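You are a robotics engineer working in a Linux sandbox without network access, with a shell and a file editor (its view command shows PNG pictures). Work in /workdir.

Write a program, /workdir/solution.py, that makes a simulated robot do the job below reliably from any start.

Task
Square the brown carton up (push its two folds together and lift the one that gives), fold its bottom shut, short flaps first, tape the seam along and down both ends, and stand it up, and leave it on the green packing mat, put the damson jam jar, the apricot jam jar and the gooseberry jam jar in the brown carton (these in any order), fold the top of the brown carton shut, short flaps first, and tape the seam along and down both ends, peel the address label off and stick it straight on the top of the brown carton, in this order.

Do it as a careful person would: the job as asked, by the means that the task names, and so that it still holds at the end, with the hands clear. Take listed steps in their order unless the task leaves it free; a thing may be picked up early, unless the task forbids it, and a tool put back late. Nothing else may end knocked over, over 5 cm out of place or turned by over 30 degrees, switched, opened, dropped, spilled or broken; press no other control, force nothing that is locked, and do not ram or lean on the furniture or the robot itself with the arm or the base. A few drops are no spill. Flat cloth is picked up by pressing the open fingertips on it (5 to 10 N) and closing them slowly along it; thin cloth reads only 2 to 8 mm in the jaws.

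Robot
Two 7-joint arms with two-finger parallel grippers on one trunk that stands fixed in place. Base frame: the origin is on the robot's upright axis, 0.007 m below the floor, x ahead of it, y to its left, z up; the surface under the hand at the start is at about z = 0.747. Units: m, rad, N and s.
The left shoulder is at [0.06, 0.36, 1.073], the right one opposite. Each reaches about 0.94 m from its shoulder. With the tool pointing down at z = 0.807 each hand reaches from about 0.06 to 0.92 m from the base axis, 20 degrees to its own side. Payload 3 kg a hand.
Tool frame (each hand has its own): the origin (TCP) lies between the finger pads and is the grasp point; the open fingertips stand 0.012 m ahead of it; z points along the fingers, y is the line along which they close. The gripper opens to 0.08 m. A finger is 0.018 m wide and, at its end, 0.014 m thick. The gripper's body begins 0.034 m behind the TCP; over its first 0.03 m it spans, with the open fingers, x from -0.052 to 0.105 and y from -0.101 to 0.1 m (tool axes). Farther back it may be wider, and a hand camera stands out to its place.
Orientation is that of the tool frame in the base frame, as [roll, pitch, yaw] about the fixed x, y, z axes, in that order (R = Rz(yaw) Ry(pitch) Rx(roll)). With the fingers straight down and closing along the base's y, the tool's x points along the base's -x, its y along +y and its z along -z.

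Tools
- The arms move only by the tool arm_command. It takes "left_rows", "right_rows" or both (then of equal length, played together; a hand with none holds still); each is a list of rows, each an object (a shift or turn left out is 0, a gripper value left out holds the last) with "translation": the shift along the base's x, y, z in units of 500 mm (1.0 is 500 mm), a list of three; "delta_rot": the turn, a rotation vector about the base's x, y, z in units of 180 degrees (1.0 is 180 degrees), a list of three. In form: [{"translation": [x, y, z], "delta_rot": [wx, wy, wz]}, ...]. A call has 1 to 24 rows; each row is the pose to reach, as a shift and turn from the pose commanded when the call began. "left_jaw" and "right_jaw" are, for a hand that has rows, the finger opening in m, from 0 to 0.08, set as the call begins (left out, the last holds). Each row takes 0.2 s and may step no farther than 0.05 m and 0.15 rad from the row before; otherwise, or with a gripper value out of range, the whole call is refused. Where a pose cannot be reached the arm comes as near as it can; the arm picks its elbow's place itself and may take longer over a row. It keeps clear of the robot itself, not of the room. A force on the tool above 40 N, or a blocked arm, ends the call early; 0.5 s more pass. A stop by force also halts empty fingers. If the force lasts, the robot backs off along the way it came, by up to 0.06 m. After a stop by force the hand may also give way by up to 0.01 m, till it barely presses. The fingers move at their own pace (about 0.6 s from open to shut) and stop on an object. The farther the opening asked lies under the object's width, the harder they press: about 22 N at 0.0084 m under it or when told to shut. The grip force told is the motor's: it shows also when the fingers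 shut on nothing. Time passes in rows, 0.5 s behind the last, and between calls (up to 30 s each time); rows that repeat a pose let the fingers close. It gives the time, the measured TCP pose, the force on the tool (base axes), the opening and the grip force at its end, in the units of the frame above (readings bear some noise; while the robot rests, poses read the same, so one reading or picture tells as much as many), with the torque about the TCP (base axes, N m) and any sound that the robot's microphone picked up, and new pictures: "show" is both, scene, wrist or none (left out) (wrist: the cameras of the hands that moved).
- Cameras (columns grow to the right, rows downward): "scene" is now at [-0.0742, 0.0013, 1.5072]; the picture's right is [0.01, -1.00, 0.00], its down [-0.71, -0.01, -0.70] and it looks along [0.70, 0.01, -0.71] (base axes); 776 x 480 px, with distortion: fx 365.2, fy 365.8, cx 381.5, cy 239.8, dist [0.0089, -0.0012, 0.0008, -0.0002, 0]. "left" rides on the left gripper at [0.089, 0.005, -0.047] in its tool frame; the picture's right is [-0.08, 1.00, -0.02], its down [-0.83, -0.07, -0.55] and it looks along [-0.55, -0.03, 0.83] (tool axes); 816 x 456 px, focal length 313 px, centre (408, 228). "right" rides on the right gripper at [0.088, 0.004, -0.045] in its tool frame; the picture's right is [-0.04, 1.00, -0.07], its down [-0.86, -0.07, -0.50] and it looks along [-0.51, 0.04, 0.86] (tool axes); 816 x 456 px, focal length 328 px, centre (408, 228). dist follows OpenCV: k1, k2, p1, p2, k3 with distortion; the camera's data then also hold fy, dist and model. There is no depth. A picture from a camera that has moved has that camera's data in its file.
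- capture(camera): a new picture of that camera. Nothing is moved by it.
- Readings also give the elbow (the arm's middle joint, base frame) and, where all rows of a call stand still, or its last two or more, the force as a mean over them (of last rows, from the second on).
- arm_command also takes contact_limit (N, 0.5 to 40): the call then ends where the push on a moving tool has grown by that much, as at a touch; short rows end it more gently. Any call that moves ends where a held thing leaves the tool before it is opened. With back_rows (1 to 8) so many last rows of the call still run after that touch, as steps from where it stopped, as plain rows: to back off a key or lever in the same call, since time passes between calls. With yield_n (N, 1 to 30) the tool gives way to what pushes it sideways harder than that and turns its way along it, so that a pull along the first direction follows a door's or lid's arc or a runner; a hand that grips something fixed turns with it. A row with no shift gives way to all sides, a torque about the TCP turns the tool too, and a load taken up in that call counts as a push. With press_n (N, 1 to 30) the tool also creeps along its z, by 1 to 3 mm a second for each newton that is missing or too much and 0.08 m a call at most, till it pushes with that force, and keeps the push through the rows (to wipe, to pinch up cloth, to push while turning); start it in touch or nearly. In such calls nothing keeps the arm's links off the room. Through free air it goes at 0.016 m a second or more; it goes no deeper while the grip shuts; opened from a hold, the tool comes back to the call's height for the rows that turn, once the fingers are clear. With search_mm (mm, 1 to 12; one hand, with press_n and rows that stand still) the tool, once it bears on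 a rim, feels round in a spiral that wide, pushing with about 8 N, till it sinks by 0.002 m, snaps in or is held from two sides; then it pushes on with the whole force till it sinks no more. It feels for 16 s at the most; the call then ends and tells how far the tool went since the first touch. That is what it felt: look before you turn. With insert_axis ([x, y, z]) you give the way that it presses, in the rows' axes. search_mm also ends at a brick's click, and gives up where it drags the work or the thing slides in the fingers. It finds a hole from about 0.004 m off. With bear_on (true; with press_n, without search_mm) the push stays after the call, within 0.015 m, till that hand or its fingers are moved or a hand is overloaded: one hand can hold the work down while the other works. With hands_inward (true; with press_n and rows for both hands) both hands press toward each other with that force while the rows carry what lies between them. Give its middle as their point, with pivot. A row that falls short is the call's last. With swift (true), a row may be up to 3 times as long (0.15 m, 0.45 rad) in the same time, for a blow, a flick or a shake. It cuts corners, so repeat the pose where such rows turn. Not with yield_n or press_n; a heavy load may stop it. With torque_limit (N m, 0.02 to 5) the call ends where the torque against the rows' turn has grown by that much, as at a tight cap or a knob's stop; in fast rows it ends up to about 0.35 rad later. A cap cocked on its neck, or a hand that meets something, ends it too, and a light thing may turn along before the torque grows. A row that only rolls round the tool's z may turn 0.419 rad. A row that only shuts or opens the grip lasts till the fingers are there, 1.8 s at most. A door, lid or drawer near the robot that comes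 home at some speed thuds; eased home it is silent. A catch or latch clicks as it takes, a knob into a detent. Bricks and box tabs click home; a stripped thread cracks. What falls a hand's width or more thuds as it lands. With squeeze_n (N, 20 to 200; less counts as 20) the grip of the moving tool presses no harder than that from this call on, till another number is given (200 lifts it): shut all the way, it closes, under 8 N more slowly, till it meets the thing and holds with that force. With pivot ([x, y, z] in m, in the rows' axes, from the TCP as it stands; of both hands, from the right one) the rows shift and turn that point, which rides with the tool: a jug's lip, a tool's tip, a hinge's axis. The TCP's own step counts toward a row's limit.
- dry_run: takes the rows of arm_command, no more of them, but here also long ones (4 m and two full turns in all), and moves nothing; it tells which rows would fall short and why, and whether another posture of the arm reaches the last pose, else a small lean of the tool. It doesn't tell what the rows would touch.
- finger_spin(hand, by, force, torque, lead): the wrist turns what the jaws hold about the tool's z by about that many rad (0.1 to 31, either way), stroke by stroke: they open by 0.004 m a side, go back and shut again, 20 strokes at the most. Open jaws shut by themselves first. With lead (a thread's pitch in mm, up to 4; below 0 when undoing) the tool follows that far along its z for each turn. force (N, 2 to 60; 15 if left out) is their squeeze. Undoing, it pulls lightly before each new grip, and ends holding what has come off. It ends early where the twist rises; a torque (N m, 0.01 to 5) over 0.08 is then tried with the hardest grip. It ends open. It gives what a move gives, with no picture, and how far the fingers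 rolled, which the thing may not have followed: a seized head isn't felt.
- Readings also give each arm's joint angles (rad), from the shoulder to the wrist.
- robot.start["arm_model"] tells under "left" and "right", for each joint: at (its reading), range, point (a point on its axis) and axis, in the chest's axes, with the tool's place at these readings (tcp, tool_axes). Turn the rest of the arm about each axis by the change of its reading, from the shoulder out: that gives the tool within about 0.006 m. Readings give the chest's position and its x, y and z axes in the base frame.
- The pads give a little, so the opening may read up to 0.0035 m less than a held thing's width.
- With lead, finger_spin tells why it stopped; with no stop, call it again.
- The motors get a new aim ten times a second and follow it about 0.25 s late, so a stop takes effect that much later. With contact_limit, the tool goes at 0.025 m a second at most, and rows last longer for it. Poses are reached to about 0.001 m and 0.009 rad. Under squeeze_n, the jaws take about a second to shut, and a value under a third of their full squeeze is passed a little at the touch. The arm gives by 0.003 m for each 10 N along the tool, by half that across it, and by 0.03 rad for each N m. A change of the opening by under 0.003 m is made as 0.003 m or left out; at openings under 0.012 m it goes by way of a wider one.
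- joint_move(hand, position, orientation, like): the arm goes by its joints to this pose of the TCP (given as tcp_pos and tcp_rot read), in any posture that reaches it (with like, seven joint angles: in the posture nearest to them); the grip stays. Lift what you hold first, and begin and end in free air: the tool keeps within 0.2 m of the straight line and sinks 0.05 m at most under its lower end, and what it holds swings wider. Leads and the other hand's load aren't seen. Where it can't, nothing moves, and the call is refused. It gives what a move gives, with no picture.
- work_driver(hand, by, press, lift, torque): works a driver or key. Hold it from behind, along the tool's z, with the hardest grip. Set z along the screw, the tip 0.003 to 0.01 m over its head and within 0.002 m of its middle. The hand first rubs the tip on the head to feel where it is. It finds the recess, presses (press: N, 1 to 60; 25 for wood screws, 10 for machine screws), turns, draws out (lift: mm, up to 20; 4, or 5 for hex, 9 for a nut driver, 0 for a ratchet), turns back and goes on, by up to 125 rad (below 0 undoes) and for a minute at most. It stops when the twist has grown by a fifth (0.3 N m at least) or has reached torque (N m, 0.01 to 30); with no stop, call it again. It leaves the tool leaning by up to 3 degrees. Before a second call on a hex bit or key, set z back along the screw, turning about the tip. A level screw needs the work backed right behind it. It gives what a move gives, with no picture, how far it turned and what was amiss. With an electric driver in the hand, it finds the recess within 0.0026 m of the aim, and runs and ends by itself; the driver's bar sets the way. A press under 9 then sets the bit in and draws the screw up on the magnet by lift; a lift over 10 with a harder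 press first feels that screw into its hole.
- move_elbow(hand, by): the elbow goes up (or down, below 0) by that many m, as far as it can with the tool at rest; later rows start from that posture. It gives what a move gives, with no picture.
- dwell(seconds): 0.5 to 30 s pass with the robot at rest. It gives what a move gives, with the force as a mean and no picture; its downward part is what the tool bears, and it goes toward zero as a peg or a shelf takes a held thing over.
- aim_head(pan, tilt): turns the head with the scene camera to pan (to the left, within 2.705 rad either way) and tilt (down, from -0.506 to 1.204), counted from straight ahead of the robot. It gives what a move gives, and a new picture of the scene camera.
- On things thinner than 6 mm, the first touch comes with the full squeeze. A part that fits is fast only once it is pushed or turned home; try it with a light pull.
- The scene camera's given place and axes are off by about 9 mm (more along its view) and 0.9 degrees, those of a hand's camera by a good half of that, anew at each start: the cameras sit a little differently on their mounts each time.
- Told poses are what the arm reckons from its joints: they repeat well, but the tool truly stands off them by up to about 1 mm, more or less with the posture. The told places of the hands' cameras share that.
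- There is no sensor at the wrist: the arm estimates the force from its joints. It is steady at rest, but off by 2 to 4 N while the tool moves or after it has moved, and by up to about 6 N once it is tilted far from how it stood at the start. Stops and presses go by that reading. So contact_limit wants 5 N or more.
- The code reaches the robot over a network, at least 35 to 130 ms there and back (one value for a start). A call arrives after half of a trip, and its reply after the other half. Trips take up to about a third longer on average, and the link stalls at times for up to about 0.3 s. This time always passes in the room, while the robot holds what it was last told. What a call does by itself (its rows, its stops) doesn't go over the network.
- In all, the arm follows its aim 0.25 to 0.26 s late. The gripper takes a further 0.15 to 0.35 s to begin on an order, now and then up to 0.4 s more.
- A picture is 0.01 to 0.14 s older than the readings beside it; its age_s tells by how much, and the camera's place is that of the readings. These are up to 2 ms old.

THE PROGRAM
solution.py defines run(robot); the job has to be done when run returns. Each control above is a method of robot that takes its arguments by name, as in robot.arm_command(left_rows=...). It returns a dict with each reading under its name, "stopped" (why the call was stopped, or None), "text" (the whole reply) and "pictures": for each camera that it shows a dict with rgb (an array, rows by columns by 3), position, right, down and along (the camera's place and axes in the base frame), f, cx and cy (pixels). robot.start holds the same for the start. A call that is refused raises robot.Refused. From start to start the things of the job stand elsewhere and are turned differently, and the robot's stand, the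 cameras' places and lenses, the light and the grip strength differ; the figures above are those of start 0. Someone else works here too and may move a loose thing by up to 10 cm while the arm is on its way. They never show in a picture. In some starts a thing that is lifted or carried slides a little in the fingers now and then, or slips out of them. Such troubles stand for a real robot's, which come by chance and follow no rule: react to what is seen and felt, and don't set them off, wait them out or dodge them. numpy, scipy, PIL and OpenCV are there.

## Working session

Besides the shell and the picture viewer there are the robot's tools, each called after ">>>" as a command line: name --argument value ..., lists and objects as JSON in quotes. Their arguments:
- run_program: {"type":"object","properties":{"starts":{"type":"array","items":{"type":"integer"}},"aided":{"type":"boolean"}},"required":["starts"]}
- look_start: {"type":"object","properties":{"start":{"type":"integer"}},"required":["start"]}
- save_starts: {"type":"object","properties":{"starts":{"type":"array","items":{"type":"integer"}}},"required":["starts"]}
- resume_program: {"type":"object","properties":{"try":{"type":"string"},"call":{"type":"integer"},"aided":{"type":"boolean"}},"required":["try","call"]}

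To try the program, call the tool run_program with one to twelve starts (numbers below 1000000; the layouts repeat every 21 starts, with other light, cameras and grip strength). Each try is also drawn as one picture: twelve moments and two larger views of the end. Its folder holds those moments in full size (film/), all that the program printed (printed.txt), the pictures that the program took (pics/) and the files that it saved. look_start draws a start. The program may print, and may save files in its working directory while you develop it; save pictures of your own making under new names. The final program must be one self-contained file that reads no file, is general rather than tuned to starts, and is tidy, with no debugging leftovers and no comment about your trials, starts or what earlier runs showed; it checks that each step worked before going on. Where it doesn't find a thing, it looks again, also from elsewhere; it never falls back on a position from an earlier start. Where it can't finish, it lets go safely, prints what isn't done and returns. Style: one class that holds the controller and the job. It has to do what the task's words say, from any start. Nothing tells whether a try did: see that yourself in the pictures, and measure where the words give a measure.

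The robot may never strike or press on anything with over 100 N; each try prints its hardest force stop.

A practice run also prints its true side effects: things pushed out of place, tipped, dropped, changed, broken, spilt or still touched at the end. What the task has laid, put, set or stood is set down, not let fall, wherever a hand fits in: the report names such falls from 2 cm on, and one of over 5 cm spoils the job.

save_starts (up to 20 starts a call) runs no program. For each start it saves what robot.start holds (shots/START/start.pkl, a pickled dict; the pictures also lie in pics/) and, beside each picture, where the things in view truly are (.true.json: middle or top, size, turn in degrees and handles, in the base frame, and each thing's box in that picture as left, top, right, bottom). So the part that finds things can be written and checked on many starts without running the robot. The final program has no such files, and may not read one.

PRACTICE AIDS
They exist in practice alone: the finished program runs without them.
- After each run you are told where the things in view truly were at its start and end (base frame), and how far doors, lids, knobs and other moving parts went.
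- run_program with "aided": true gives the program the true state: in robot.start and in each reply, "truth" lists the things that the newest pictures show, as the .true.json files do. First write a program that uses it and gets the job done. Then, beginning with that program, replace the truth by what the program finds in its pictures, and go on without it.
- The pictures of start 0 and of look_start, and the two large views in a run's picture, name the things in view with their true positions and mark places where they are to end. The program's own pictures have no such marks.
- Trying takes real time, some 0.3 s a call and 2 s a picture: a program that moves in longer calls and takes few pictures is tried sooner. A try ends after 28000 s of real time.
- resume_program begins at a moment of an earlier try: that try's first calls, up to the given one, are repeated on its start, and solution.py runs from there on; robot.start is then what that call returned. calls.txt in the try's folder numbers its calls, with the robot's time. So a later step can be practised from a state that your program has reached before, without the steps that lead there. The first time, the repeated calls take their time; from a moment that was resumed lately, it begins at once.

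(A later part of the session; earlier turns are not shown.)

>>> run_program --starts '[68,96,97,98,99,100,101,102,103,104,106,112]'

```text
start 68: the program ran to its end; ended at 966 s after 562 calls; force stops 0; side effects: none; picture: runs/068_start68/film.png
truly, at the start (base frame, m): brown carton middle [0.703, 0.12, 0.738], turned -73.0 degrees; green packing mat top [0.723, 0.076, 0.736], turned -90.0 degrees; damson jam jar middle [0.545, -0.049, 0.769], turned 165.0 degrees; brown carton inside top [0.663, 0.108, 0.81], turned -73.0 degrees; apricot jam jar middle [0.559, -0.144, 0.769], turned -129.0 degrees; gooseberry jam jar middle [0.832, -0.143, 0.769], turned 106.0 degrees; address label middle [0.706, 0.353, 0.811], turned -94.0 degrees; label feeder middle [0.746, 0.35, 0.774], turned -94.0 degrees; brown carton left wall middle [0.695, 0.149, 0.744], turned to 2.0 degrees (shut 90.0, open 0.0); brown carton left bottom flap middle [0.618, 0.126, 0.744], turned to 0.0 degrees (shut 90.0, open 0.0); brown carton left top flap middle [0.771, 0.172, 0.744], turned to 0.0 degrees (shut 90.0, open 0.0); brown carton front bottom flap middle [0.623, 0.096, 0.738], turned to 0.0 degrees (shut 90.0, open 0.0); brown carton front top flap middle [0.784, 0.144, 0.738], turned to 0.0 degrees (shut 90.0, open 0.0); brown carton right bottom flap middle [0.676, -0.066, 0.741], turned to -0.0 degrees (shut 90.0, open 0.0); brown carton back bottom flap middle [0.663, -0.038, 0.747], turned to 0.0 degrees (shut 90.0, open 0.0); red tape gun middle [0.74, -0.27, 0.765], turned 26.0 degrees
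truly, at the end (base frame, m): brown carton middle [0.702, 0.059, 0.786], turned -7.0 degrees; green packing mat top [0.723, 0.076, 0.736], turned -90.0 degrees; address label middle [0.661, 0.027, 0.836], turned -98.0 degrees; brown carton front top flap middle [0.697, 0.024, 0.834], turned to 90.2 degrees (shut 90.0, open 0.0); brown carton back top flap middle [0.69, -0.048, 0.834], turned to 90.2 degrees (shut 90.0, open 0.0); red tape gun middle [0.739, -0.27, 0.765], turned 26.0 degrees; label feeder middle [0.746, 0.35, 0.774], turned -94.0 degrees; brown carton back wall middle [0.685, -0.084, 0.786], turned to 90.6 degrees (shut 90.0, open 0.0); brown carton left top flap middle [0.628, -0.004, 0.831], turned to 89.9 degrees (shut 90.0, open 0.0); brown carton right top flap middle [0.759, -0.021, 0.831], turned to 89.9 degrees (shut 90.0, open 0.0); brown carton left wall middle [0.592, 0.001, 0.786], turned to 89.4 degrees (shut 90.0, open 0.0); brown carton right wall middle [0.795, -0.025, 0.786], turned to 89.4 degrees (shut 90.0, open 0.0)
truly, parts that move: brown carton left wall turns from 90 (shut) to 0 (open) degrees: 2 at the start, 2 to 135 on the way, 89.4 at the end; brown carton left bottom flap turns from 90 (shut) to 0 (open) degrees: 0 at the start, 0 to 152.4 on the way, 89.7 at the end; brown carton left top flap turns from 90 (shut) to 0 (open) degrees: 0 at the start, -105.2 to 90.1 on the way, 89.9 at the end; brown carton front bottom flap turns from 90 (shut) to 0 (open) degrees: 0 at the start, 0 to 90.4 on the way, 90.1 at the end; brown carton front top flap turns from 90 (shut) to 0 (open) degrees: 0 at the start, -102.6 to 90.3 on the way, 90.2 at the end; brown carton right bottom flap turns from 90 (shut) to 0 (open) degrees: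 -0 at the start, -0 to 150 on the way, 89.7 at the end; brown carton back bottom flap turns from 90 (shut) to 0 (open) degrees: 0 at the start, -0.1 to 90.4 on the way, 90 at the end; brown carton back wall turns from 90 (shut) to 0 (open) degrees: 178 at the start, 45 to 178 on the way, 90.6 at the end
The carton is packed, taped and labelled.

start 96: the program ran to its end; ended at 586 s after 373 calls; force stops 0; side effects: none; picture: runs/068_start96/film.png
truly, at the start (base frame, m): brown carton middle [0.687, -0.117, 0.734], turned -68.0 degrees; green packing mat top [0.744, -0.14, 0.732], turned -95.0 degrees; damson jam jar middle [0.619, -0.431, 0.764], turned -97.0 degrees; brown carton inside top [0.648, -0.132, 0.806], turned -68.0 degrees; apricot jam jar middle [0.742, -0.388, 0.764], turned -30.0 degrees; gooseberry jam jar middle [0.871, -0.391, 0.764], turned 118.0 degrees; address label middle [0.646, 0.184, 0.807], turned -124.0 degrees; brown carton back bottom flap middle [0.66, -0.278, 0.743], turned to 0.0 degrees (shut 90.0, open 0.0); brown carton right bottom flap middle [0.675, -0.304, 0.736], turned to -0.0 degrees (shut 90.0, open 0.0); label feeder middle [0.679, 0.162, 0.77], turned -124.0 degrees; brown carton front bottom flap middle [0.609, -0.147, 0.734], turned to 0.0 degrees (shut 90.0, open 0.0); brown carton left bottom flap middle [0.602, -0.118, 0.74], turned to 0.0 degrees (shut 90.0, open 0.0); brown carton back wall middle [0.738, -0.247, 0.743], turned to 178.0 degrees (shut 90.0, open 0.0); brown carton left wall middle [0.676, -0.089, 0.74], turned to 2.0 degrees (shut 90.0, open 0.0)
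truly, at the end (base frame, m): brown carton middle [0.719, -0.066, 0.782], turned -4.0 degrees; damson jam jar middle [0.543, -0.741, 0.764], turned -97.0 degrees; apricot jam jar middle [0.624, -0.747, 0.764], turned -30.0 degrees; gooseberry jam jar middle [0.551, -0.661, 0.764], turned 118.0 degrees; address label middle [0.646, 0.184, 0.807], turned -124.0 degrees; brown carton front top flap middle [0.721, -0.035, 0.849], turned to -58.8 degrees (shut 90.0, open 0.0); brown carton back top flap middle [0.709, -0.24, 0.848], turned to -59.7 degrees (shut 90.0, open 0.0); label feeder middle [0.679, 0.162, 0.77], turned -124.0 degrees; brown carton left top flap middle [0.613, -0.131, 0.862], turned to 0.0 degrees (shut 90.0, open 0.0); brown carton right top flap middle [0.816, -0.144, 0.862], turned to 1.0 degrees (shut 90.0, open 0.0); brown carton back wall middle [0.711, -0.209, 0.782], turned to 90.4 degrees (shut 90.0, open 0.0); red tape gun middle [0.815, -0.527, 0.761], turned 1.0 degrees; brown carton left wall middle [0.613, -0.131, 0.782], turned to 89.6 degrees (shut 90.0, open 0.0); brown carton right wall middle [0.816, -0.144, 0.782], turned to 89.6 degrees (shut 90.0, open 0.0); brown carton front bottom flap middle [0.716, -0.102, 0.734], turned to 90.4 degrees (shut 90.0, open 0.0); brown carton back bottom flap middle [0.713, -0.174, 0.734], turned to 90.4 degrees (shut 90.0, open 0.0)
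truly, parts that move: brown carton back bottom flap turns from 90 (shut) to 0 (open) degrees: 0 at the start, -0.2 to 90.6 on the way, 90.4 at the end; brown carton right bottom flap turns from 90 (shut) to 0 (open) degrees: -0 at the start, -0 to 149.3 on the way, 90.5 at the end; brown carton front bottom flap turns from 90 (shut) to 0 (open) degrees: 0 at the start, 0 to 90.5 on the way, 90.4 at the end; brown carton left bottom flap turns from 90 (shut) to 0 (open) degrees: 0 at the start, 0 to 153.2 on the way, 90.7 at the end; brown carton back wall turns from 90 (shut) to 0 (open) degrees: 178 at the start, 45 to 178 on the way, 90.4 at the end; brown carton left wall turns from 90 (shut) to 0 (open) degrees: 2 at the start, 2 to 135 on the way, 89.6 at the end; brown carton left top flap turns from 90 (shut) to 0 (open) degrees: 0 at the start, 0 to 0 on the way, 0 at the end; brown carton front top flap turns from 90 (shut) to 0 (open) degrees: 0 at the start, -102.2 to 2.9 on the way, -58.8 at the end
Not done (the top flaps will not open): put the jars in, fold its top shut, tape its top, stick the label on

start 97: the program ran to its end; ended at 603 s after 396 calls; force stops 0; side effects: none; picture: runs/068_start97/film.png
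truly, at the start (base frame, m): brown carton middle [0.692, 0.072, 0.743], turned -82.0 degrees; green packing mat top [0.759, -0.04, 0.741], turned -83.0 degrees; damson jam jar middle [0.62, -0.248, 0.774], turned -72.0 degrees; brown carton inside top [0.65, 0.066, 0.815], turned -82.0 degrees; apricot jam jar middle [0.717, -0.283, 0.774], turned -155.0 degrees; gooseberry jam jar middle [0.797, -0.26, 0.774], turned -98.0 degrees; address label middle [0.657, 0.245, 0.816], turned -83.0 degrees; label feeder middle [0.696, 0.25, 0.779], turned -83.0 degrees; brown carton left bottom flap middle [0.609, 0.091, 0.749], turned to 0.0 degrees (shut 90.0, open 0.0); brown carton left wall middle [0.688, 0.102, 0.749], turned to 2.0 degrees (shut 90.0, open 0.0); brown carton right bottom flap middle [0.637, -0.108, 0.745], turned to -0.0 degrees (shut 90.0, open 0.0); brown carton back bottom flap middle [0.629, -0.078, 0.752], turned to 0.0 degrees (shut 90.0, open 0.0); brown carton front bottom flap middle [0.609, 0.06, 0.743], turned to 0.0 degrees (shut 90.0, open 0.0); brown carton left top flap middle [0.767, 0.113, 0.749], turned to 0.0 degrees (shut 90.0, open 0.0); brown carton front top flap middle [0.775, 0.084, 0.743], turned to 0.0 degrees (shut 90.0, open 0.0); brown carton back wall middle [0.712, -0.066, 0.752], turned to 178.0 degrees (shut 90.0, open 0.0)
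truly, at the end (base frame, m): brown carton middle [0.743, -0.016, 0.791], turned -8.0 degrees; green packing mat top [0.759, -0.04, 0.741], turned -83.0 degrees; damson jam jar middle [0.684, -0.669, 0.774], turned -72.0 degrees; apricot jam jar middle [0.675, -0.59, 0.774], turned -155.0 degrees; gooseberry jam jar middle [0.76, -0.63, 0.774], turned -98.0 degrees; address label middle [0.657, 0.245, 0.816], turned -83.0 degrees; brown carton back top flap middle [0.72, -0.189, 0.858], turned to -59.0 degrees (shut 90.0, open 0.0); brown carton front top flap middle [0.747, 0.014, 0.857], turned to -59.4 degrees (shut 90.0, open 0.0); brown carton left top flap middle [0.632, -0.074, 0.871], turned to 0.0 degrees (shut 90.0, open 0.0); label feeder middle [0.696, 0.25, 0.779], turned -83.0 degrees; brown carton right top flap middle [0.834, -0.101, 0.871], turned to 1.0 degrees (shut 90.0, open 0.0); brown carton back wall middle [0.724, -0.159, 0.791], turned to 90.5 degrees (shut 90.0, open 0.0); red tape gun middle [0.852, -0.417, 0.77], turned 63.0 degrees; brown carton left wall middle [0.632, -0.074, 0.791], turned to 89.5 degrees (shut 90.0, open 0.0); brown carton right wall middle [0.834, -0.101, 0.791], turned to 89.5 degrees (shut 90.0, open 0.0); brown carton front bottom flap middle [0.738, -0.052, 0.743], turned to 90.3 degrees (shut 90.0, open 0.0)
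truly, parts that move: brown carton left bottom flap turns from 90 (shut) to 0 (open) degrees: 0 at the start, 0 to 153.2 on the way, 90.1 at the end; brown carton left wall turns from 90 (shut) to 0 (open) degrees: 2 at the start, 2 to 135 on the way, 89.5 at the end; brown carton right bottom flap turns from 90 (shut) to 0 (open) degrees: -0 at the start, -0.1 to 148.7 on the way, 90 at the end; brown carton back bottom flap turns from 90 (shut) to 0 (open) degrees: 0 at the start, -0.2 to 90.5 on the way, 90.3 at the end; brown carton front bottom flap turns from 90 (shut) to 0 (open) degrees: 0 at the start, 0 to 90.5 on the way, 90.3 at the end; brown carton left top flap turns from 90 (shut) to 0 (open) degrees: 0 at the start, 0 to 0 on the way, 0 at the end; brown carton front top flap turns from 90 (shut) to 0 (open) degrees: 0 at the start, -103 to 3.7 on the way, -59.4 at the end; brown carton back wall turns from 90 (shut) to 0 (open) degrees: 178 at the start, 45 to 178 on the way, 90.5 at the end
Not done (the top flaps will not open): put the jars in, fold its top shut, tape its top, stick the label on

start 98: the program ran to its end; ended at 635 s after 402 calls; force stops 0; side effects: none; picture: runs/068_start98/film.png
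truly, at the start (base frame, m): green packing mat top [0.742, 0.029, 0.747], turned -84.0 degrees; damson jam jar middle [0.662, -0.191, 0.779], turned -125.0 degrees; brown carton inside top [0.743, 0.186, 0.821], turned -172.0 degrees; apricot jam jar middle [0.66, -0.335, 0.779], turned 88.0 degrees; gooseberry jam jar middle [0.853, -0.18, 0.779], turned -105.0 degrees; address label middle [0.648, 0.316, 0.822], turned -78.0 degrees; label feeder middle [0.687, 0.324, 0.785], turned -78.0 degrees; brown carton back bottom flap middle [0.598, 0.208, 0.758], turned to 0.0 degrees (shut 90.0, open 0.0); brown carton right bottom flap middle [0.569, 0.2, 0.751], turned to -0.0 degrees (shut 90.0, open 0.0); brown carton back wall middle [0.61, 0.125, 0.758], turned to 178.0 degrees (shut 90.0, open 0.0); brown carton front bottom flap middle [0.737, 0.228, 0.749], turned to 0.0 degrees (shut 90.0, open 0.0); brown carton right wall middle [0.58, 0.12, 0.751], turned to 2.0 degrees (shut 90.0, open 0.0); brown carton left bottom flap middle [0.767, 0.228, 0.755], turned to 0.0 degrees (shut 90.0, open 0.0); brown carton left wall middle [0.778, 0.149, 0.755], turned to 2.0 degrees (shut 90.0, open 0.0); brown carton back top flap middle [0.622, 0.042, 0.758], turned to 0.0 degrees (shut 90.0, open 0.0); brown carton right top flap middle [0.592, 0.041, 0.751], turned to -0.0 degrees (shut 90.0, open 0.0)
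truly, at the end (base frame, m): brown carton middle [0.727, 0.009, 0.797], turned -7.0 degrees; green packing mat top [0.742, 0.029, 0.747], turned -84.0 degrees; damson jam jar middle [0.656, -0.598, 0.779], turned -126.0 degrees; apricot jam jar middle [0.734, -0.592, 0.779], turned 88.0 degrees; gooseberry jam jar middle [0.644, -0.519, 0.779], turned -104.0 degrees; address label middle [0.648, 0.316, 0.822], turned -78.0 degrees; brown carton back top flap middle [0.706, -0.164, 0.863], turned to -59.3 degrees (shut 90.0, open 0.0); brown carton front top flap middle [0.731, 0.039, 0.863], turned to -59.6 degrees (shut 90.0, open 0.0); brown carton left top flap middle [0.618, -0.051, 0.877], turned to 0.4 degrees (shut 90.0, open 0.0); brown carton right top flap middle [0.819, -0.075, 0.877], turned to 1.1 degrees (shut 90.0, open 0.0); label feeder middle [0.687, 0.324, 0.785], turned -78.0 degrees; brown carton back wall middle [0.71, -0.134, 0.797], turned to 90.2 degrees (shut 90.0, open 0.0); red tape gun middle [0.857, -0.363, 0.776], turned 2.0 degrees; brown carton left wall middle [0.617, -0.051, 0.797], turned to 89.8 degrees (shut 90.0, open 0.0); brown carton right wall middle [0.82, -0.075, 0.797], turned to 89.8 degrees (shut 90.0, open 0.0); brown carton back bottom flap middle [0.714, -0.099, 0.749], turned to 90.2 degrees (shut 90.0, open 0.0)
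truly, parts that move: brown carton back bottom flap turns from 90 (shut) to 0 (open) degrees: 0 at the start, -0.2 to 90.6 on the way, 90.2 at the end; brown carton right bottom flap turns from 90 (shut) to 0 (open) degrees: -0 at the start, -0 to 147.9 on the way, 89.9 at the end; brown carton back wall turns from 90 (shut) to 0 (open) degrees: 178 at the start, 45 to 178 on the way, 90.2 at the end; brown carton front bottom flap turns from 90 (shut) to 0 (open) degrees: 0 at the start, 0 to 90.6 on the way, 90.2 at the end; brown carton right wall turns from 90 (shut) to 0 (open) degrees: 2 at the start, 2 to 135 on the way, 89.8 at the end; brown carton left bottom flap turns from 90 (shut) to 0 (open) degrees: 0 at the start, 0 to 154.8 on the way, 90.8 at the end; brown carton left wall turns from 90 (shut) to 0 (open) degrees: 2 at the start, 2 to 135 on the way, 89.8 at the end; brown carton back top flap turns from 90 (shut) to 0 (open) degrees: 0 at the start, -102.8 to 1.1 on the way, -59.3 at the end
Not done (the top flaps will not open): put the jars in, fold its top shut, tape its top, stick the label on

start 99: the program ran to its end; ended at 577 s after 374 calls; force stops 0; side effects: none; picture: runs/068_start99/film.png
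truly, at the start (base frame, m): brown carton middle [0.697, 0.016, 0.741], turned -86.0 degrees; green packing mat top [0.759, -0.055, 0.739], turned -95.0 degrees; damson jam jar middle [0.642, -0.276, 0.77], turned 61.0 degrees; brown carton inside top [0.655, 0.013, 0.812], turned -86.0 degrees; apricot jam jar middle [0.607, -0.381, 0.77], turned -123.0 degrees; gooseberry jam jar middle [0.792, -0.273, 0.77], turned -96.0 degrees; address label middle [0.736, 0.204, 0.814], turned -72.0 degrees; brown carton left bottom flap middle [0.615, 0.041, 0.747], turned to 0.0 degrees (shut 90.0, open 0.0); brown carton right bottom flap middle [0.628, -0.159, 0.743], turned to -0.0 degrees (shut 90.0, open 0.0); label feeder middle [0.774, 0.216, 0.776], turned -72.0 degrees; brown carton back bottom flap middle [0.623, -0.129, 0.749], turned to 0.0 degrees (shut 90.0, open 0.0); brown carton left wall middle [0.695, 0.046, 0.747], turned to 2.0 degrees (shut 90.0, open 0.0); brown carton front bottom flap middle [0.613, 0.011, 0.741], turned to 0.0 degrees (shut 90.0, open 0.0); brown carton right wall middle [0.708, -0.154, 0.743], turned to 2.0 degrees (shut 90.0, open 0.0); brown carton back wall middle [0.706, -0.123, 0.749], turned to 178.0 degrees (shut 90.0, open 0.0); brown carton left top flap middle [0.775, 0.052, 0.747], turned to 0.0 degrees (shut 90.0, open 0.0)
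truly, at the end (base frame, m): brown carton middle [0.728, -0.03, 0.789], turned -6.0 degrees; green packing mat top [0.759, -0.055, 0.739], turned -95.0 degrees; damson jam jar middle [0.561, -0.654, 0.77], turned 61.0 degrees; apricot jam jar middle [0.641, -0.662, 0.77], turned -123.0 degrees; gooseberry jam jar middle [0.721, -0.669, 0.77], turned -96.0 degrees; address label middle [0.736, 0.204, 0.814], turned -72.0 degrees; brown carton back top flap middle [0.709, -0.203, 0.855], turned to -60.1 degrees (shut 90.0, open 0.0); brown carton front top flap middle [0.731, 0.001, 0.855], turned to -59.3 degrees (shut 90.0, open 0.0); brown carton left top flap middle [0.619, -0.09, 0.869], turned to 0.0 degrees (shut 90.0, open 0.0); label feeder middle [0.774, 0.216, 0.776], turned -72.0 degrees; brown carton right top flap middle [0.821, -0.112, 0.869], turned to 1.0 degrees (shut 90.0, open 0.0); brown carton back wall middle [0.713, -0.173, 0.789], turned to 90.7 degrees (shut 90.0, open 0.0); red tape gun middle [0.847, -0.451, 0.768], turned 4.0 degrees; brown carton left wall middle [0.619, -0.09, 0.789], turned to 89.3 degrees (shut 90.0, open 0.0); brown carton right wall middle [0.821, -0.113, 0.789], turned to 89.3 degrees (shut 90.0, open 0.0); brown carton front bottom flap middle [0.724, -0.065, 0.741], turned to 90.3 degrees (shut 90.0, open 0.0)
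truly, parts that move: brown carton left bottom flap turns from 90 (shut) to 0 (open) degrees: 0 at the start, 0 to 150.2 on the way, 90 at the end; brown carton right bottom flap turns from 90 (shut) to 0 (open) degrees: -0 at the start, -0 to 152.1 on the way, 90 at the end; brown carton back bottom flap turns from 90 (shut) to 0 (open) degrees: 0 at the start, -0.5 to 90.4 on the way, 90.3 at the end; brown carton left wall turns from 90 (shut) to 0 (open) degrees: 2 at the start, 2 to 135 on the way, 89.3 at the end; brown carton front bottom flap turns from 90 (shut) to 0 (open) degrees: 0 at the start, 0 to 90.4 on the way, 90.3 at the end; brown carton right wall turns from 90 (shut) to 0 (open) degrees: 2 at the start, 2 to 135 on the way, 89.3 at the end; brown carton back wall turns from 90 (shut) to 0 (open) degrees: 178 at the start, 45 to 178 on the way, 90.7 at the end; brown carton left top flap turns from 90 (shut) to 0 (open) degrees: 0 at the start, 0 to 0 on the way, 0 at the end
Not done (the top flaps will not open): put the jars in, fold its top shut, tape its top, stick the label on

start 100: the program ran to its end; ended at 955 s after 600 calls; force stops 0; side effects: none; picture: runs/068_start100/film.png
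truly, at the start (base frame, m): brown carton middle [0.706, 0.049, 0.737], turned -84.0 degrees; green packing mat top [0.724, -0.019, 0.735], turned -84.0 degrees; damson jam jar middle [0.626, -0.257, 0.766], turned -78.0 degrees; brown carton inside top [0.665, 0.045, 0.809], turned -84.0 degrees; apricot jam jar middle [0.699, -0.243, 0.766], turned -124.0 degrees; gooseberry jam jar middle [0.601, -0.333, 0.766], turned -88.0 degrees; address label middle [0.625, 0.267, 0.81], turned -84.0 degrees; label feeder middle [0.664, 0.271, 0.773], turned -84.0 degrees; brown carton left bottom flap middle [0.624, 0.071, 0.743], turned to 0.0 degrees (shut 90.0, open 0.0); brown carton left wall middle [0.703, 0.079, 0.743], turned to 2.0 degrees (shut 90.0, open 0.0); brown carton front bottom flap middle [0.623, 0.041, 0.737], turned to 0.0 degrees (shut 90.0, open 0.0); brown carton right bottom flap middle [0.645, -0.128, 0.739], turned to -0.0 degrees (shut 90.0, open 0.0); brown carton back bottom flap middle [0.638, -0.099, 0.746], turned to 0.0 degrees (shut 90.0, open 0.0); brown carton left top flap middle [0.783, 0.087, 0.743], turned to 0.0 degrees (shut 90.0, open 0.0); brown carton front top flap middle [0.79, 0.058, 0.737], turned to 0.0 degrees (shut 90.0, open 0.0); brown carton back wall middle [0.721, -0.09, 0.746], turned to 178.0 degrees (shut 90.0, open 0.0)
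truly, at the end (base frame, m): brown carton middle [0.704, 0.017, 0.785], turned -8.0 degrees; address label middle [0.664, -0.015, 0.835], turned -98.0 degrees; label feeder middle [0.664, 0.271, 0.773], turned -84.0 degrees; brown carton back top flap middle [0.691, -0.091, 0.833], turned to 90.2 degrees (shut 90.0, open 0.0); brown carton front top flap middle [0.699, -0.019, 0.833], turned to 90.2 degrees (shut 90.0, open 0.0); brown carton back wall middle [0.686, -0.126, 0.785], turned to 90.9 degrees (shut 90.0, open 0.0); brown carton left top flap middle [0.63, -0.045, 0.829], turned to 89.9 degrees (shut 90.0, open 0.0); brown carton right top flap middle [0.761, -0.064, 0.829], turned to 89.9 degrees (shut 90.0, open 0.0); red tape gun middle [0.816, -0.381, 0.764], turned -13.0 degrees; brown carton left wall middle [0.594, -0.041, 0.785], turned to 89.1 degrees (shut 90.0, open 0.0); brown carton right wall middle [0.796, -0.069, 0.785], turned to 89.1 degrees (shut 90.0, open 0.0)
truly, parts that move: brown carton left bottom flap turns from 90 (shut) to 0 (open) degrees: 0 at the start, 0 to 150.4 on the way, 89.7 at the end; brown carton left wall turns from 90 (shut) to 0 (open) degrees: 2 at the start, 2 to 135 on the way, 89.1 at the end; brown carton front bottom flap turns from 90 (shut) to 0 (open) degrees: 0 at the start, 0 to 90.4 on the way, 90 at the end; brown carton right bottom flap turns from 90 (shut) to 0 (open) degrees: -0 at the start, -0 to 150.7 on the way, 89.7 at the end; brown carton back bottom flap turns from 90 (shut) to 0 (open) degrees: 0 at the start, -0.3 to 90.4 on the way, 90 at the end; brown carton left top flap turns from 90 (shut) to 0 (open) degrees: 0 at the start, -105 to 90 on the way, 89.9 at the end; brown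 carton front top flap turns from 90 (shut) to 0 (open) degrees: 0 at the start, -102.5 to 90.3 on the way, 90.2 at the end; brown carton back wall turns from 90 (shut) to 0 (open) degrees: 178 at the start, 45 to 178 on the way, 90.9 at the end
The carton is packed, taped and labelled.

start 101: the program ran to its end; ended at 600 s after 373 calls; force stops 0; side effects: none; picture: runs/068_start101/film.png
truly, at the start (base frame, m): brown carton middle [0.703, -0.059, 0.732], turned -95.0 degrees; green packing mat top [0.72, -0.108, 0.73], turned -95.0 degrees; damson jam jar middle [0.56, -0.369, 0.761], turned -117.0 degrees; brown carton inside top [0.661, -0.056, 0.804], turned -95.0 degrees; apricot jam jar middle [0.702, -0.331, 0.761], turned -91.0 degrees; gooseberry jam jar middle [0.897, -0.232, 0.761], turned 55.0 degrees; address label middle [0.61, 0.184, 0.805], turned -93.0 degrees; label feeder middle [0.65, 0.182, 0.768], turned -93.0 degrees; brown carton right bottom flap middle [0.61, -0.222, 0.734], turned to -0.0 degrees (shut 90.0, open 0.0); brown carton back bottom flap middle [0.609, -0.192, 0.741], turned to 0.0 degrees (shut 90.0, open 0.0); brown carton left bottom flap middle [0.626, -0.023, 0.738], turned to 0.0 degrees (shut 90.0, open 0.0); brown carton left wall middle [0.706, -0.029, 0.738], turned to 2.0 degrees (shut 90.0, open 0.0); brown carton back wall middle [0.692, -0.199, 0.741], turned to 178.0 degrees (shut 90.0, open 0.0); brown carton front bottom flap middle [0.62, -0.052, 0.732], turned to 0.0 degrees (shut 90.0, open 0.0); brown carton left top flap middle [0.786, -0.036, 0.738], turned to 0.0 degrees (shut 90.0, open 0.0); brown carton front top flap middle [0.787, -0.066, 0.732], turned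 to 0.0 degrees (shut 90.0, open 0.0)
truly, at the end (base frame, m): brown carton middle [0.688, -0.033, 0.78], turned 2.0 degrees; damson jam jar middle [0.518, -0.708, 0.761], turned -117.0 degrees; apricot jam jar middle [0.597, -0.715, 0.761], turned -92.0 degrees; gooseberry jam jar middle [0.676, -0.721, 0.761], turned 55.0 degrees; address label middle [0.61, 0.184, 0.805], turned -93.0 degrees; brown carton back top flap middle [0.691, -0.208, 0.846], turned to -59.7 degrees (shut 90.0, open 0.0); brown carton front top flap middle [0.687, -0.003, 0.846], turned to -59.1 degrees (shut 90.0, open 0.0); label feeder middle [0.65, 0.182, 0.768], turned -93.0 degrees; brown carton left top flap middle [0.587, -0.108, 0.86], turned to 0.0 degrees (shut 90.0, open 0.0); brown carton back wall middle [0.69, -0.177, 0.78], turned to 89.4 degrees (shut 90.0, open 0.0); brown carton right top flap middle [0.79, -0.102, 0.86], turned to 1.0 degrees (shut 90.0, open 0.0); brown carton left wall middle [0.587, -0.108, 0.78], turned to 90.6 degrees (shut 90.0, open 0.0); brown carton right wall middle [0.791, -0.103, 0.78], turned to 90.6 degrees (shut 90.0, open 0.0); brown carton back bottom flap middle [0.689, -0.141, 0.732], turned to 90.3 degrees (shut 90.0, open 0.0); brown carton front bottom flap middle [0.689, -0.069, 0.732], turned to 90.3 degrees (shut 90.0, open 0.0); red tape gun middle [0.852, -0.495, 0.759], turned -63.0 degrees
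truly, parts that move: brown carton right bottom flap turns from 90 (shut) to 0 (open) degrees: -0 at the start, -0 to 150.6 on the way, 89.9 at the end; brown carton back bottom flap turns from 90 (shut) to 0 (open) degrees: 0 at the start, -0.2 to 90.4 on the way, 90.3 at the end; brown carton left bottom flap turns from 90 (shut) to 0 (open) degrees: 0 at the start, 0 to 151.4 on the way, 89.9 at the end; brown carton left wall turns from 90 (shut) to 0 (open) degrees: 2 at the start, 2 to 135 on the way, 90.6 at the end; brown carton back wall turns from 90 (shut) to 0 (open) degrees: 178 at the start, 45 to 178 on the way, 89.4 at the end; brown carton front bottom flap turns from 90 (shut) to 0 (open) degrees: 0 at the start, 0 to 90.4 on the way, 90.3 at the end; brown carton left top flap turns from 90 (shut) to 0 (open) degrees: 0 at the start, 0 to 0 on the way, 0 at the end; brown carton front top flap turns from 90 (shut) to 0 (open) degrees: 0 at the start, -102.5 to 3.3 on the way, -59.1 at the end
Not done (the top flaps will not open): put the jars in, fold its top shut, tape its top, stick the label on

start 102: the program ran to its end; ended at 946 s after 584 calls; force stops 0; side effects: none; picture: runs/068_start102/film.png
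truly, at the start (base frame, m): green packing mat top [0.74, -0.016, 0.735], turned -96.0 degrees; damson jam jar middle [0.61, -0.222, 0.767], turned 102.0 degrees; brown carton inside top [0.697, 0.068, 0.809], turned -103.0 degrees; apricot jam jar middle [0.725, -0.255, 0.767], turned -107.0 degrees; gooseberry jam jar middle [0.889, -0.26, 0.767], turned -126.0 degrees; address label middle [0.615, 0.266, 0.81], turned -99.0 degrees; label feeder middle [0.654, 0.26, 0.773], turned -99.0 degrees; brown carton left bottom flap middle [0.668, 0.106, 0.743], turned to 0.0 degrees (shut 90.0, open 0.0); brown carton right bottom flap middle [0.621, -0.089, 0.74], turned to -0.0 degrees (shut 90.0, open 0.0); brown carton front bottom flap middle [0.657, 0.077, 0.737], turned to 0.0 degrees (shut 90.0, open 0.0); brown carton back bottom flap middle [0.624, -0.059, 0.746], turned to 0.0 degrees (shut 90.0, open 0.0); brown carton left wall middle [0.745, 0.087, 0.743], turned to 2.0 degrees (shut 90.0, open 0.0); brown carton right wall middle [0.699, -0.108, 0.74], turned to 2.0 degrees (shut 90.0, open 0.0); brown carton back wall middle [0.706, -0.078, 0.746], turned to 178.0 degrees (shut 90.0, open 0.0); brown carton right top flap middle [0.777, -0.126, 0.74], turned to -0.0 degrees (shut 90.0, open 0.0); brown carton left top flap middle [0.823, 0.069, 0.743], turned to 0.0 degrees (shut 90.0, open 0.0)
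truly, at the end (base frame, m): brown carton middle [0.71, -0.004, 0.785], turned -9.0 degrees; green packing mat top [0.74, -0.016, 0.735], turned -96.0 degrees; address label middle [0.669, -0.035, 0.835], turned -99.0 degrees; brown carton back top flap middle [0.696, -0.111, 0.833], turned to 90.2 degrees (shut 90.0, open 0.0); brown carton front top flap middle [0.704, -0.039, 0.833], turned to 90.2 degrees (shut 90.0, open 0.0); label feeder middle [0.654, 0.26, 0.773], turned -99.0 degrees; brown carton back wall middle [0.691, -0.146, 0.785], turned to 91.3 degrees (shut 90.0, open 0.0); brown carton left top flap middle [0.635, -0.065, 0.83], turned to 89.9 degrees (shut 90.0, open 0.0); brown carton right top flap middle [0.766, -0.086, 0.83], turned to 89.9 degrees (shut 90.0, open 0.0); red tape gun middle [0.814, -0.415, 0.764], turned -22.0 degrees; brown carton left wall middle [0.6, -0.06, 0.785], turned to 88.7 degrees (shut 90.0, open 0.0); brown carton right wall middle [0.801, -0.091, 0.785], turned to 88.7 degrees (shut 90.0, open 0.0)
truly, parts that move: brown carton left bottom flap turns from 90 (shut) to 0 (open) degrees: 0 at the start, 0 to 153.6 on the way, 89.7 at the end; brown carton right bottom flap turns from 90 (shut) to 0 (open) degrees: -0 at the start, -0 to 147.3 on the way, 89.7 at the end; brown carton front bottom flap turns from 90 (shut) to 0 (open) degrees: 0 at the start, 0 to 90.5 on the way, 90 at the end; brown carton back bottom flap turns from 90 (shut) to 0 (open) degrees: 0 at the start, -0.3 to 90.4 on the way, 90 at the end; brown carton left wall turns from 90 (shut) to 0 (open) degrees: 2 at the start, 2 to 135 on the way, 88.7 at the end; brown carton right wall turns from 90 (shut) to 0 (open) degrees: 2 at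 the start, 2 to 135 on the way, 88.7 at the end; brown carton back wall turns from 90 (shut) to 0 (open) degrees: 178 at the start, 45 to 178 on the way, 91.3 at the end; brown carton right top flap turns from 90 (shut) to 0 (open) degrees: -0 at the start, -0.2 to 90 on the way, 89.9 at the end
The carton is packed, taped and labelled.

start 103: the program ran to its end; ended at 961 s after 585 calls; force stops 0; side effects: none; picture: runs/068_start103/film.png
truly, at the start (base frame, m): brown carton middle [0.734, 0.167, 0.747], turned -89.0 degrees; green packing mat top [0.745, 0.098, 0.745], turned -89.0 degrees; damson jam jar middle [0.595, -0.135, 0.776], turned -167.0 degrees; brown carton inside top [0.692, 0.166, 0.819], turned -89.0 degrees; apricot jam jar middle [0.696, -0.15, 0.776], turned -75.0 degrees; gooseberry jam jar middle [0.852, -0.135, 0.776], turned -131.0 degrees; address label middle [0.67, 0.391, 0.821], turned -89.0 degrees; brown carton right bottom flap middle [0.657, -0.004, 0.75], turned to -0.0 degrees (shut 90.0, open 0.0); red tape gun middle [0.813, -0.273, 0.774], turned 33.0 degrees; brown carton left bottom flap middle [0.653, 0.196, 0.754], turned to 0.0 degrees (shut 90.0, open 0.0); brown carton back bottom flap middle [0.653, 0.026, 0.756], turned to 0.0 degrees (shut 90.0, open 0.0); brown carton front bottom flap middle [0.65, 0.166, 0.747], turned to 0.0 degrees (shut 90.0, open 0.0); brown carton right wall middle [0.737, -0.003, 0.75], turned to 2.0 degrees (shut 90.0, open 0.0); label feeder middle [0.71, 0.392, 0.783], turned -89.0 degrees; brown carton back wall middle [0.737, 0.027, 0.756], turned to 178.0 degrees (shut 90.0, open 0.0); brown carton left wall middle [0.733, 0.197, 0.754], turned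 to 2.0 degrees (shut 90.0, open 0.0)
truly, at the end (base frame, m): brown carton middle [0.724, 0.08, 0.795], turned -8.0 degrees; green packing mat top [0.745, 0.098, 0.745], turned -89.0 degrees; address label middle [0.682, 0.049, 0.845], turned -98.0 degrees; brown carton back top flap middle [0.708, -0.027, 0.843], turned to 90.2 degrees (shut 90.0, open 0.0); brown carton front top flap middle [0.719, 0.045, 0.843], turned to 90.2 degrees (shut 90.0, open 0.0); label feeder middle [0.709, 0.392, 0.783], turned -89.0 degrees; brown carton back wall middle [0.703, -0.062, 0.795], turned to 90.1 degrees (shut 90.0, open 0.0); brown carton left top flap middle [0.648, 0.019, 0.84], turned to 89.9 degrees (shut 90.0, open 0.0); red tape gun middle [0.814, -0.274, 0.774], turned 33.0 degrees; brown carton right top flap middle [0.779, -0.001, 0.84], turned to 89.9 degrees (shut 90.0, open 0.0); brown carton left wall middle [0.613, 0.024, 0.795], turned to 89.9 degrees (shut 90.0, open 0.0); brown carton right wall middle [0.814, -0.006, 0.795], turned to 89.9 degrees (shut 90.0, open 0.0)
truly, parts that move: brown carton right bottom flap turns from 90 (shut) to 0 (open) degrees: -0 at the start, -0 to 151.8 on the way, 89.8 at the end; brown carton left bottom flap turns from 90 (shut) to 0 (open) degrees: 0 at the start, 0 to 150 on the way, 89.8 at the end; brown carton back bottom flap turns from 90 (shut) to 0 (open) degrees: 0 at the start, -0.1 to 90.4 on the way, 90 at the end; brown carton front bottom flap turns from 90 (shut) to 0 (open) degrees: 0 at the start, 0 to 90.5 on the way, 90.1 at the end; brown carton right wall turns from 90 (shut) to 0 (open) degrees: 2 at the start, 2 to 135 on the way, 89.9 at the end; brown carton back wall turns from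 90 (shut) to 0 (open) degrees: 178 at the start, 45 to 178 on the way, 90.1 at the end; brown carton left wall turns from 90 (shut) to 0 (open) degrees: 2 at the start, 2 to 135 on the way, 89.9 at the end; brown carton right top flap turns from 90 (shut) to 0 (open) degrees: -0 at the start, -0.3 to 90 on the way, 89.9 at the end
The carton is packed, taped and labelled.

start 104: the program ran to its end; ended at 1087 s after 653 calls; force stops 0; side effects: none; picture: runs/068_start104/film.png
truly, at the start (base frame, m): brown carton middle [0.687, 0.124, 0.747], turned -71.0 degrees; green packing mat top [0.731, 0.043, 0.746], turned -94.0 degrees; damson jam jar middle [0.584, -0.192, 0.776], turned -86.0 degrees; brown carton inside top [0.647, 0.111, 0.819], turned -71.0 degrees; apricot jam jar middle [0.726, -0.194, 0.776], turned 155.0 degrees; gooseberry jam jar middle [0.811, -0.208, 0.776], turned -66.0 degrees; address label middle [0.729, 0.313, 0.821], turned -81.0 degrees; red tape gun middle [0.701, -0.342, 0.775], turned -32.0 degrees; brown carton right bottom flap middle [0.666, -0.062, 0.75], turned to -0.0 degrees (shut 90.0, open 0.0); brown carton left bottom flap middle [0.601, 0.127, 0.754], turned to 0.0 degrees (shut 90.0, open 0.0); brown carton back bottom flap middle [0.652, -0.035, 0.756], turned to 0.0 degrees (shut 90.0, open 0.0); brown carton front bottom flap middle [0.607, 0.097, 0.747], turned to 0.0 degrees (shut 90.0, open 0.0); brown carton left wall middle [0.677, 0.153, 0.754], turned to 2.0 degrees (shut 90.0, open 0.0); brown carton right wall middle [0.741, -0.037, 0.75], turned to 2.0 degrees (shut 90.0, open 0.0); brown carton back wall middle [0.732, -0.008, 0.756], turned to 178.0 degrees (shut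 90.0, open 0.0); brown carton left top flap middle [0.753, 0.178, 0.754], turned to 0.0 degrees (shut 90.0, open 0.0)
truly, at the end (base frame, m): brown carton middle [0.702, 0.034, 0.795], turned -8.0 degrees; green packing mat top [0.731, 0.043, 0.746], turned -94.0 degrees; address label middle [0.662, 0.003, 0.846], turned -98.0 degrees; brown carton back top flap middle [0.69, -0.074, 0.844], turned to 90.2 degrees (shut 90.0, open 0.0); brown carton front top flap middle [0.697, -0.002, 0.844], turned to 90.2 degrees (shut 90.0, open 0.0); red tape gun middle [0.705, -0.345, 0.775], turned -32.0 degrees; brown carton back wall middle [0.685, -0.109, 0.795], turned to 91.3 degrees (shut 90.0, open 0.0); label feeder middle [0.768, 0.319, 0.783], turned -81.0 degrees; brown carton left top flap middle [0.628, -0.027, 0.84], turned to 89.9 degrees (shut 90.0, open 0.0); brown carton right top flap middle [0.759, -0.048, 0.84], turned to 89.9 degrees (shut 90.0, open 0.0); brown carton left wall middle [0.593, -0.023, 0.795], turned to 88.7 degrees (shut 90.0, open 0.0); brown carton right wall middle [0.794, -0.052, 0.795], turned to 88.7 degrees (shut 90.0, open 0.0); leaflet middle [1.005, 0.082, 0.878], turned -81.0 degrees
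truly, parts that move: brown carton right bottom flap turns from 90 (shut) to 0 (open) degrees: -0 at the start, -0 to 149.6 on the way, 89.7 at the end; brown carton left bottom flap turns from 90 (shut) to 0 (open) degrees: 0 at the start, 0 to 152.9 on the way, 89.7 at the end; brown carton back bottom flap turns from 90 (shut) to 0 (open) degrees: 0 at the start, -0.2 to 90.4 on the way, 90 at the end; brown carton front bottom flap turns from 90 (shut) to 0 (open) degrees: 0 at the start, 0 to 90.4 on the way, 90 at the end; brown carton left wall turns from 90 (shut) to 0 (open) degrees: 2 at the start, 2 to 135 on the way, 88.7 at the end; brown carton right wall turns from 90 (shut) to 0 (open) degrees: 2 at the start, 2 to 135 on the way, 88.7 at the end; brown carton back wall turns from 90 (shut) to 0 (open) degrees: 178 at the start, 45 to 178 on the way, 91.3 at the end; brown carton left top flap turns from 90 (shut) to 0 (open) degrees: 0 at the start, -105 to 90.2 on the way, 89.9 at the end
The carton is packed, taped and labelled.

start 106: the program ran to its end; ended at 595 s after 374 calls; force stops 0; side effects: none; picture: runs/068_start106/film.png
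truly, at the start (base frame, m): green packing mat top [0.766, -0.019, 0.749], turned -96.0 degrees; damson jam jar middle [0.657, -0.217, 0.78], turned -118.0 degrees; brown carton inside top [0.701, 0.096, 0.823], turned -101.0 degrees; apricot jam jar middle [0.74, -0.243, 0.78], turned -144.0 degrees; gooseberry jam jar middle [0.887, -0.251, 0.78], turned 4.0 degrees; address label middle [0.75, 0.294, 0.824], turned -79.0 degrees; brown carton left bottom flap middle [0.67, 0.133, 0.757], turned to 0.0 degrees (shut 90.0, open 0.0); label feeder middle [0.789, 0.301, 0.787], turned -79.0 degrees; brown carton right bottom flap middle [0.631, -0.063, 0.753], turned to -0.0 degrees (shut 90.0, open 0.0); brown carton front bottom flap middle [0.66, 0.105, 0.751], turned to 0.0 degrees (shut 90.0, open 0.0); brown carton back bottom flap middle [0.633, -0.032, 0.76], turned to 0.0 degrees (shut 90.0, open 0.0); brown carton left wall middle [0.748, 0.118, 0.757], turned to 2.0 degrees (shut 90.0, open 0.0); brown carton right wall middle [0.709, -0.079, 0.753], turned to 2.0 degrees (shut 90.0, open 0.0); brown carton back wall middle [0.715, -0.049, 0.76], turned to 178.0 degrees (shut 90.0, open 0.0)
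truly, at the end (base frame, m): brown carton middle [0.736, -0.031, 0.799], turned -8.0 degrees; green packing mat top [0.766, -0.019, 0.749], turned -96.0 degrees; damson jam jar middle [0.551, -0.615, 0.78], turned -118.0 degrees; apricot jam jar middle [0.631, -0.624, 0.78], turned -144.0 degrees; gooseberry jam jar middle [0.709, -0.632, 0.78], turned -5.0 degrees; address label middle [0.75, 0.294, 0.824], turned -79.0 degrees; brown carton back top flap middle [0.714, -0.204, 0.865], turned to -59.4 degrees (shut 90.0, open 0.0); brown carton front top flap middle [0.74, -0.001, 0.866], turned to -58.1 degrees (shut 90.0, open 0.0); brown carton left top flap middle [0.626, -0.089, 0.879], turned to 0.0 degrees (shut 90.0, open 0.0); brown carton right top flap middle [0.827, -0.116, 0.879], turned to 1.0 degrees (shut 90.0, open 0.0); brown carton back wall middle [0.718, -0.174, 0.799], turned to 90.9 degrees (shut 90.0, open 0.0); red tape gun middle [0.787, -0.435, 0.778], turned -38.0 degrees; label feeder middle [0.789, 0.301, 0.787], turned -79.0 degrees; brown carton left wall middle [0.626, -0.089, 0.799], turned to 89.1 degrees (shut 90.0, open 0.0); brown carton right wall middle [0.828, -0.117, 0.799], turned to 89.1 degrees (shut 90.0, open 0.0); brown carton front bottom flap middle [0.731, -0.067, 0.751], turned to 90.3 degrees (shut 90.0, open 0.0)
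truly, parts that move: brown carton left bottom flap turns from 90 (shut) to 0 (open) degrees: 0 at the start, 0 to 148.3 on the way, 89.9 at the end; brown carton right bottom flap turns from 90 (shut) to 0 (open) degrees: -0 at the start, -0 to 151.9 on the way, 89.9 at the end; brown carton front bottom flap turns from 90 (shut) to 0 (open) degrees: 0 at the start, 0 to 90.4 on the way, 90.3 at the end; brown carton back bottom flap turns from 90 (shut) to 0 (open) degrees: 0 at the start, -0.1 to 90.4 on the way, 90.3 at the end; brown carton left wall turns from 90 (shut) to 0 (open) degrees: 2 at the start, 2 to 135 on the way, 89.1 at the end; brown carton right wall turns from 90 (shut) to 0 (open) degrees: 2 at the start, 2 to 135 on the way, 89.1 at the end; brown carton back wall turns from 90 (shut) to 0 (open) degrees: 178 at the start, 45 to 178 on the way, 90.9 at the end; brown carton right top flap turns from 90 (shut) to 0 (open) degrees: -0 at the start, -0.1 to 5.7 on the way, 1 at the end
Not done (the top flaps will not open): put the jars in, fold its top shut, tape its top, stick the label on

start 112: the program ran to its end; ended at 1017 s after 606 calls; force stops 0; side effects: none; picture: runs/068_start112/film.png
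truly, at the start (base frame, m): brown carton middle [0.674, 0.083, 0.748], turned -81.0 degrees; green packing mat top [0.766, 0.024, 0.746], turned -91.0 degrees; damson jam jar middle [0.598, -0.223, 0.777], turned -85.0 degrees; brown carton inside top [0.632, 0.077, 0.82], turned -81.0 degrees; apricot jam jar middle [0.692, -0.227, 0.777], turned -139.0 degrees; gooseberry jam jar middle [0.855, -0.209, 0.777], turned 2.0 degrees; address label middle [0.81, 0.343, 0.821], turned -81.0 degrees; brown carton back bottom flap middle [0.612, -0.068, 0.757], turned to 0.0 degrees (shut 90.0, open 0.0); brown carton left bottom flap middle [0.59, 0.101, 0.754], turned to 0.0 degrees (shut 90.0, open 0.0); brown carton back wall middle [0.695, -0.055, 0.757], turned to 178.0 degrees (shut 90.0, open 0.0); brown carton front bottom flap middle [0.591, 0.07, 0.748], turned to 0.0 degrees (shut 90.0, open 0.0); brown carton left wall middle [0.669, 0.113, 0.754], turned to 2.0 degrees (shut 90.0, open 0.0); brown carton back top flap middle [0.778, -0.043, 0.757], turned to 0.0 degrees (shut 90.0, open 0.0); brown carton left top flap middle [0.748, 0.125, 0.754], turned to 0.0 degrees (shut 90.0, open 0.0); brown carton front top flap middle [0.757, 0.096, 0.748], turned to 0.0 degrees (shut 90.0, open 0.0)
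truly, at the end (base frame, m): brown carton middle [0.755, 0.015, 0.796], turned -16.0 degrees; green packing mat top [0.766, 0.024, 0.746], turned -91.0 degrees; address label middle [0.712, -0.012, 0.846], turned -106.0 degrees; brown carton back top flap middle [0.731, -0.09, 0.844], turned to 90.2 degrees (shut 90.0, open 0.0); brown carton front top flap middle [0.745, -0.019, 0.844], turned to 90.2 degrees (shut 90.0, open 0.0); brown carton left top flap middle [0.675, -0.036, 0.84], turned to 89.9 degrees (shut 90.0, open 0.0); brown carton back wall middle [0.721, -0.125, 0.796], turned to 92.1 degrees (shut 90.0, open 0.0); brown carton right top flap middle [0.802, -0.074, 0.84], turned to 89.9 degrees (shut 90.0, open 0.0); brown carton left wall middle [0.64, -0.028, 0.796], turned to 87.9 degrees (shut 90.0, open 0.0); red tape gun middle [0.886, -0.352, 0.775], turned 57.0 degrees; label feeder middle [0.849, 0.349, 0.784], turned -81.0 degrees; brown carton right wall middle [0.836, -0.082, 0.796], turned to 87.9 degrees (shut 90.0, open 0.0)
truly, parts that move: brown carton back bottom flap turns from 90 (shut) to 0 (open) degrees: 0 at the start, -0.2 to 90.4 on the way, 90 at the end; brown carton left bottom flap turns from 90 (shut) to 0 (open) degrees: 0 at the start, 0 to 150.7 on the way, 89.7 at the end; brown carton back wall turns from 90 (shut) to 0 (open) degrees: 178 at the start, 45 to 178 on the way, 92.1 at the end; brown carton front bottom flap turns from 90 (shut) to 0 (open) degrees: 0 at the start, 0 to 90.4 on the way, 90 at the end; brown carton left wall turns from 90 (shut) to 0 (open) degrees: 2 at the start, 2 to 135 on the way, 87.9 at the end; brown carton back top flap turns from 90 (shut) to 0 (open) degrees: 0 at the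 start, -103.1 to 90.3 on the way, 90.2 at the end; brown carton left top flap turns from 90 (shut) to 0 (open) degrees: 0 at the start, -105.9 to 90.1 on the way, 89.9 at the end; brown carton front top flap turns from 90 (shut) to 0 (open) degrees: 0 at the start, -102.8 to 90.3 on the way, 90.2 at the end
The carton is packed, taped and labelled.
```

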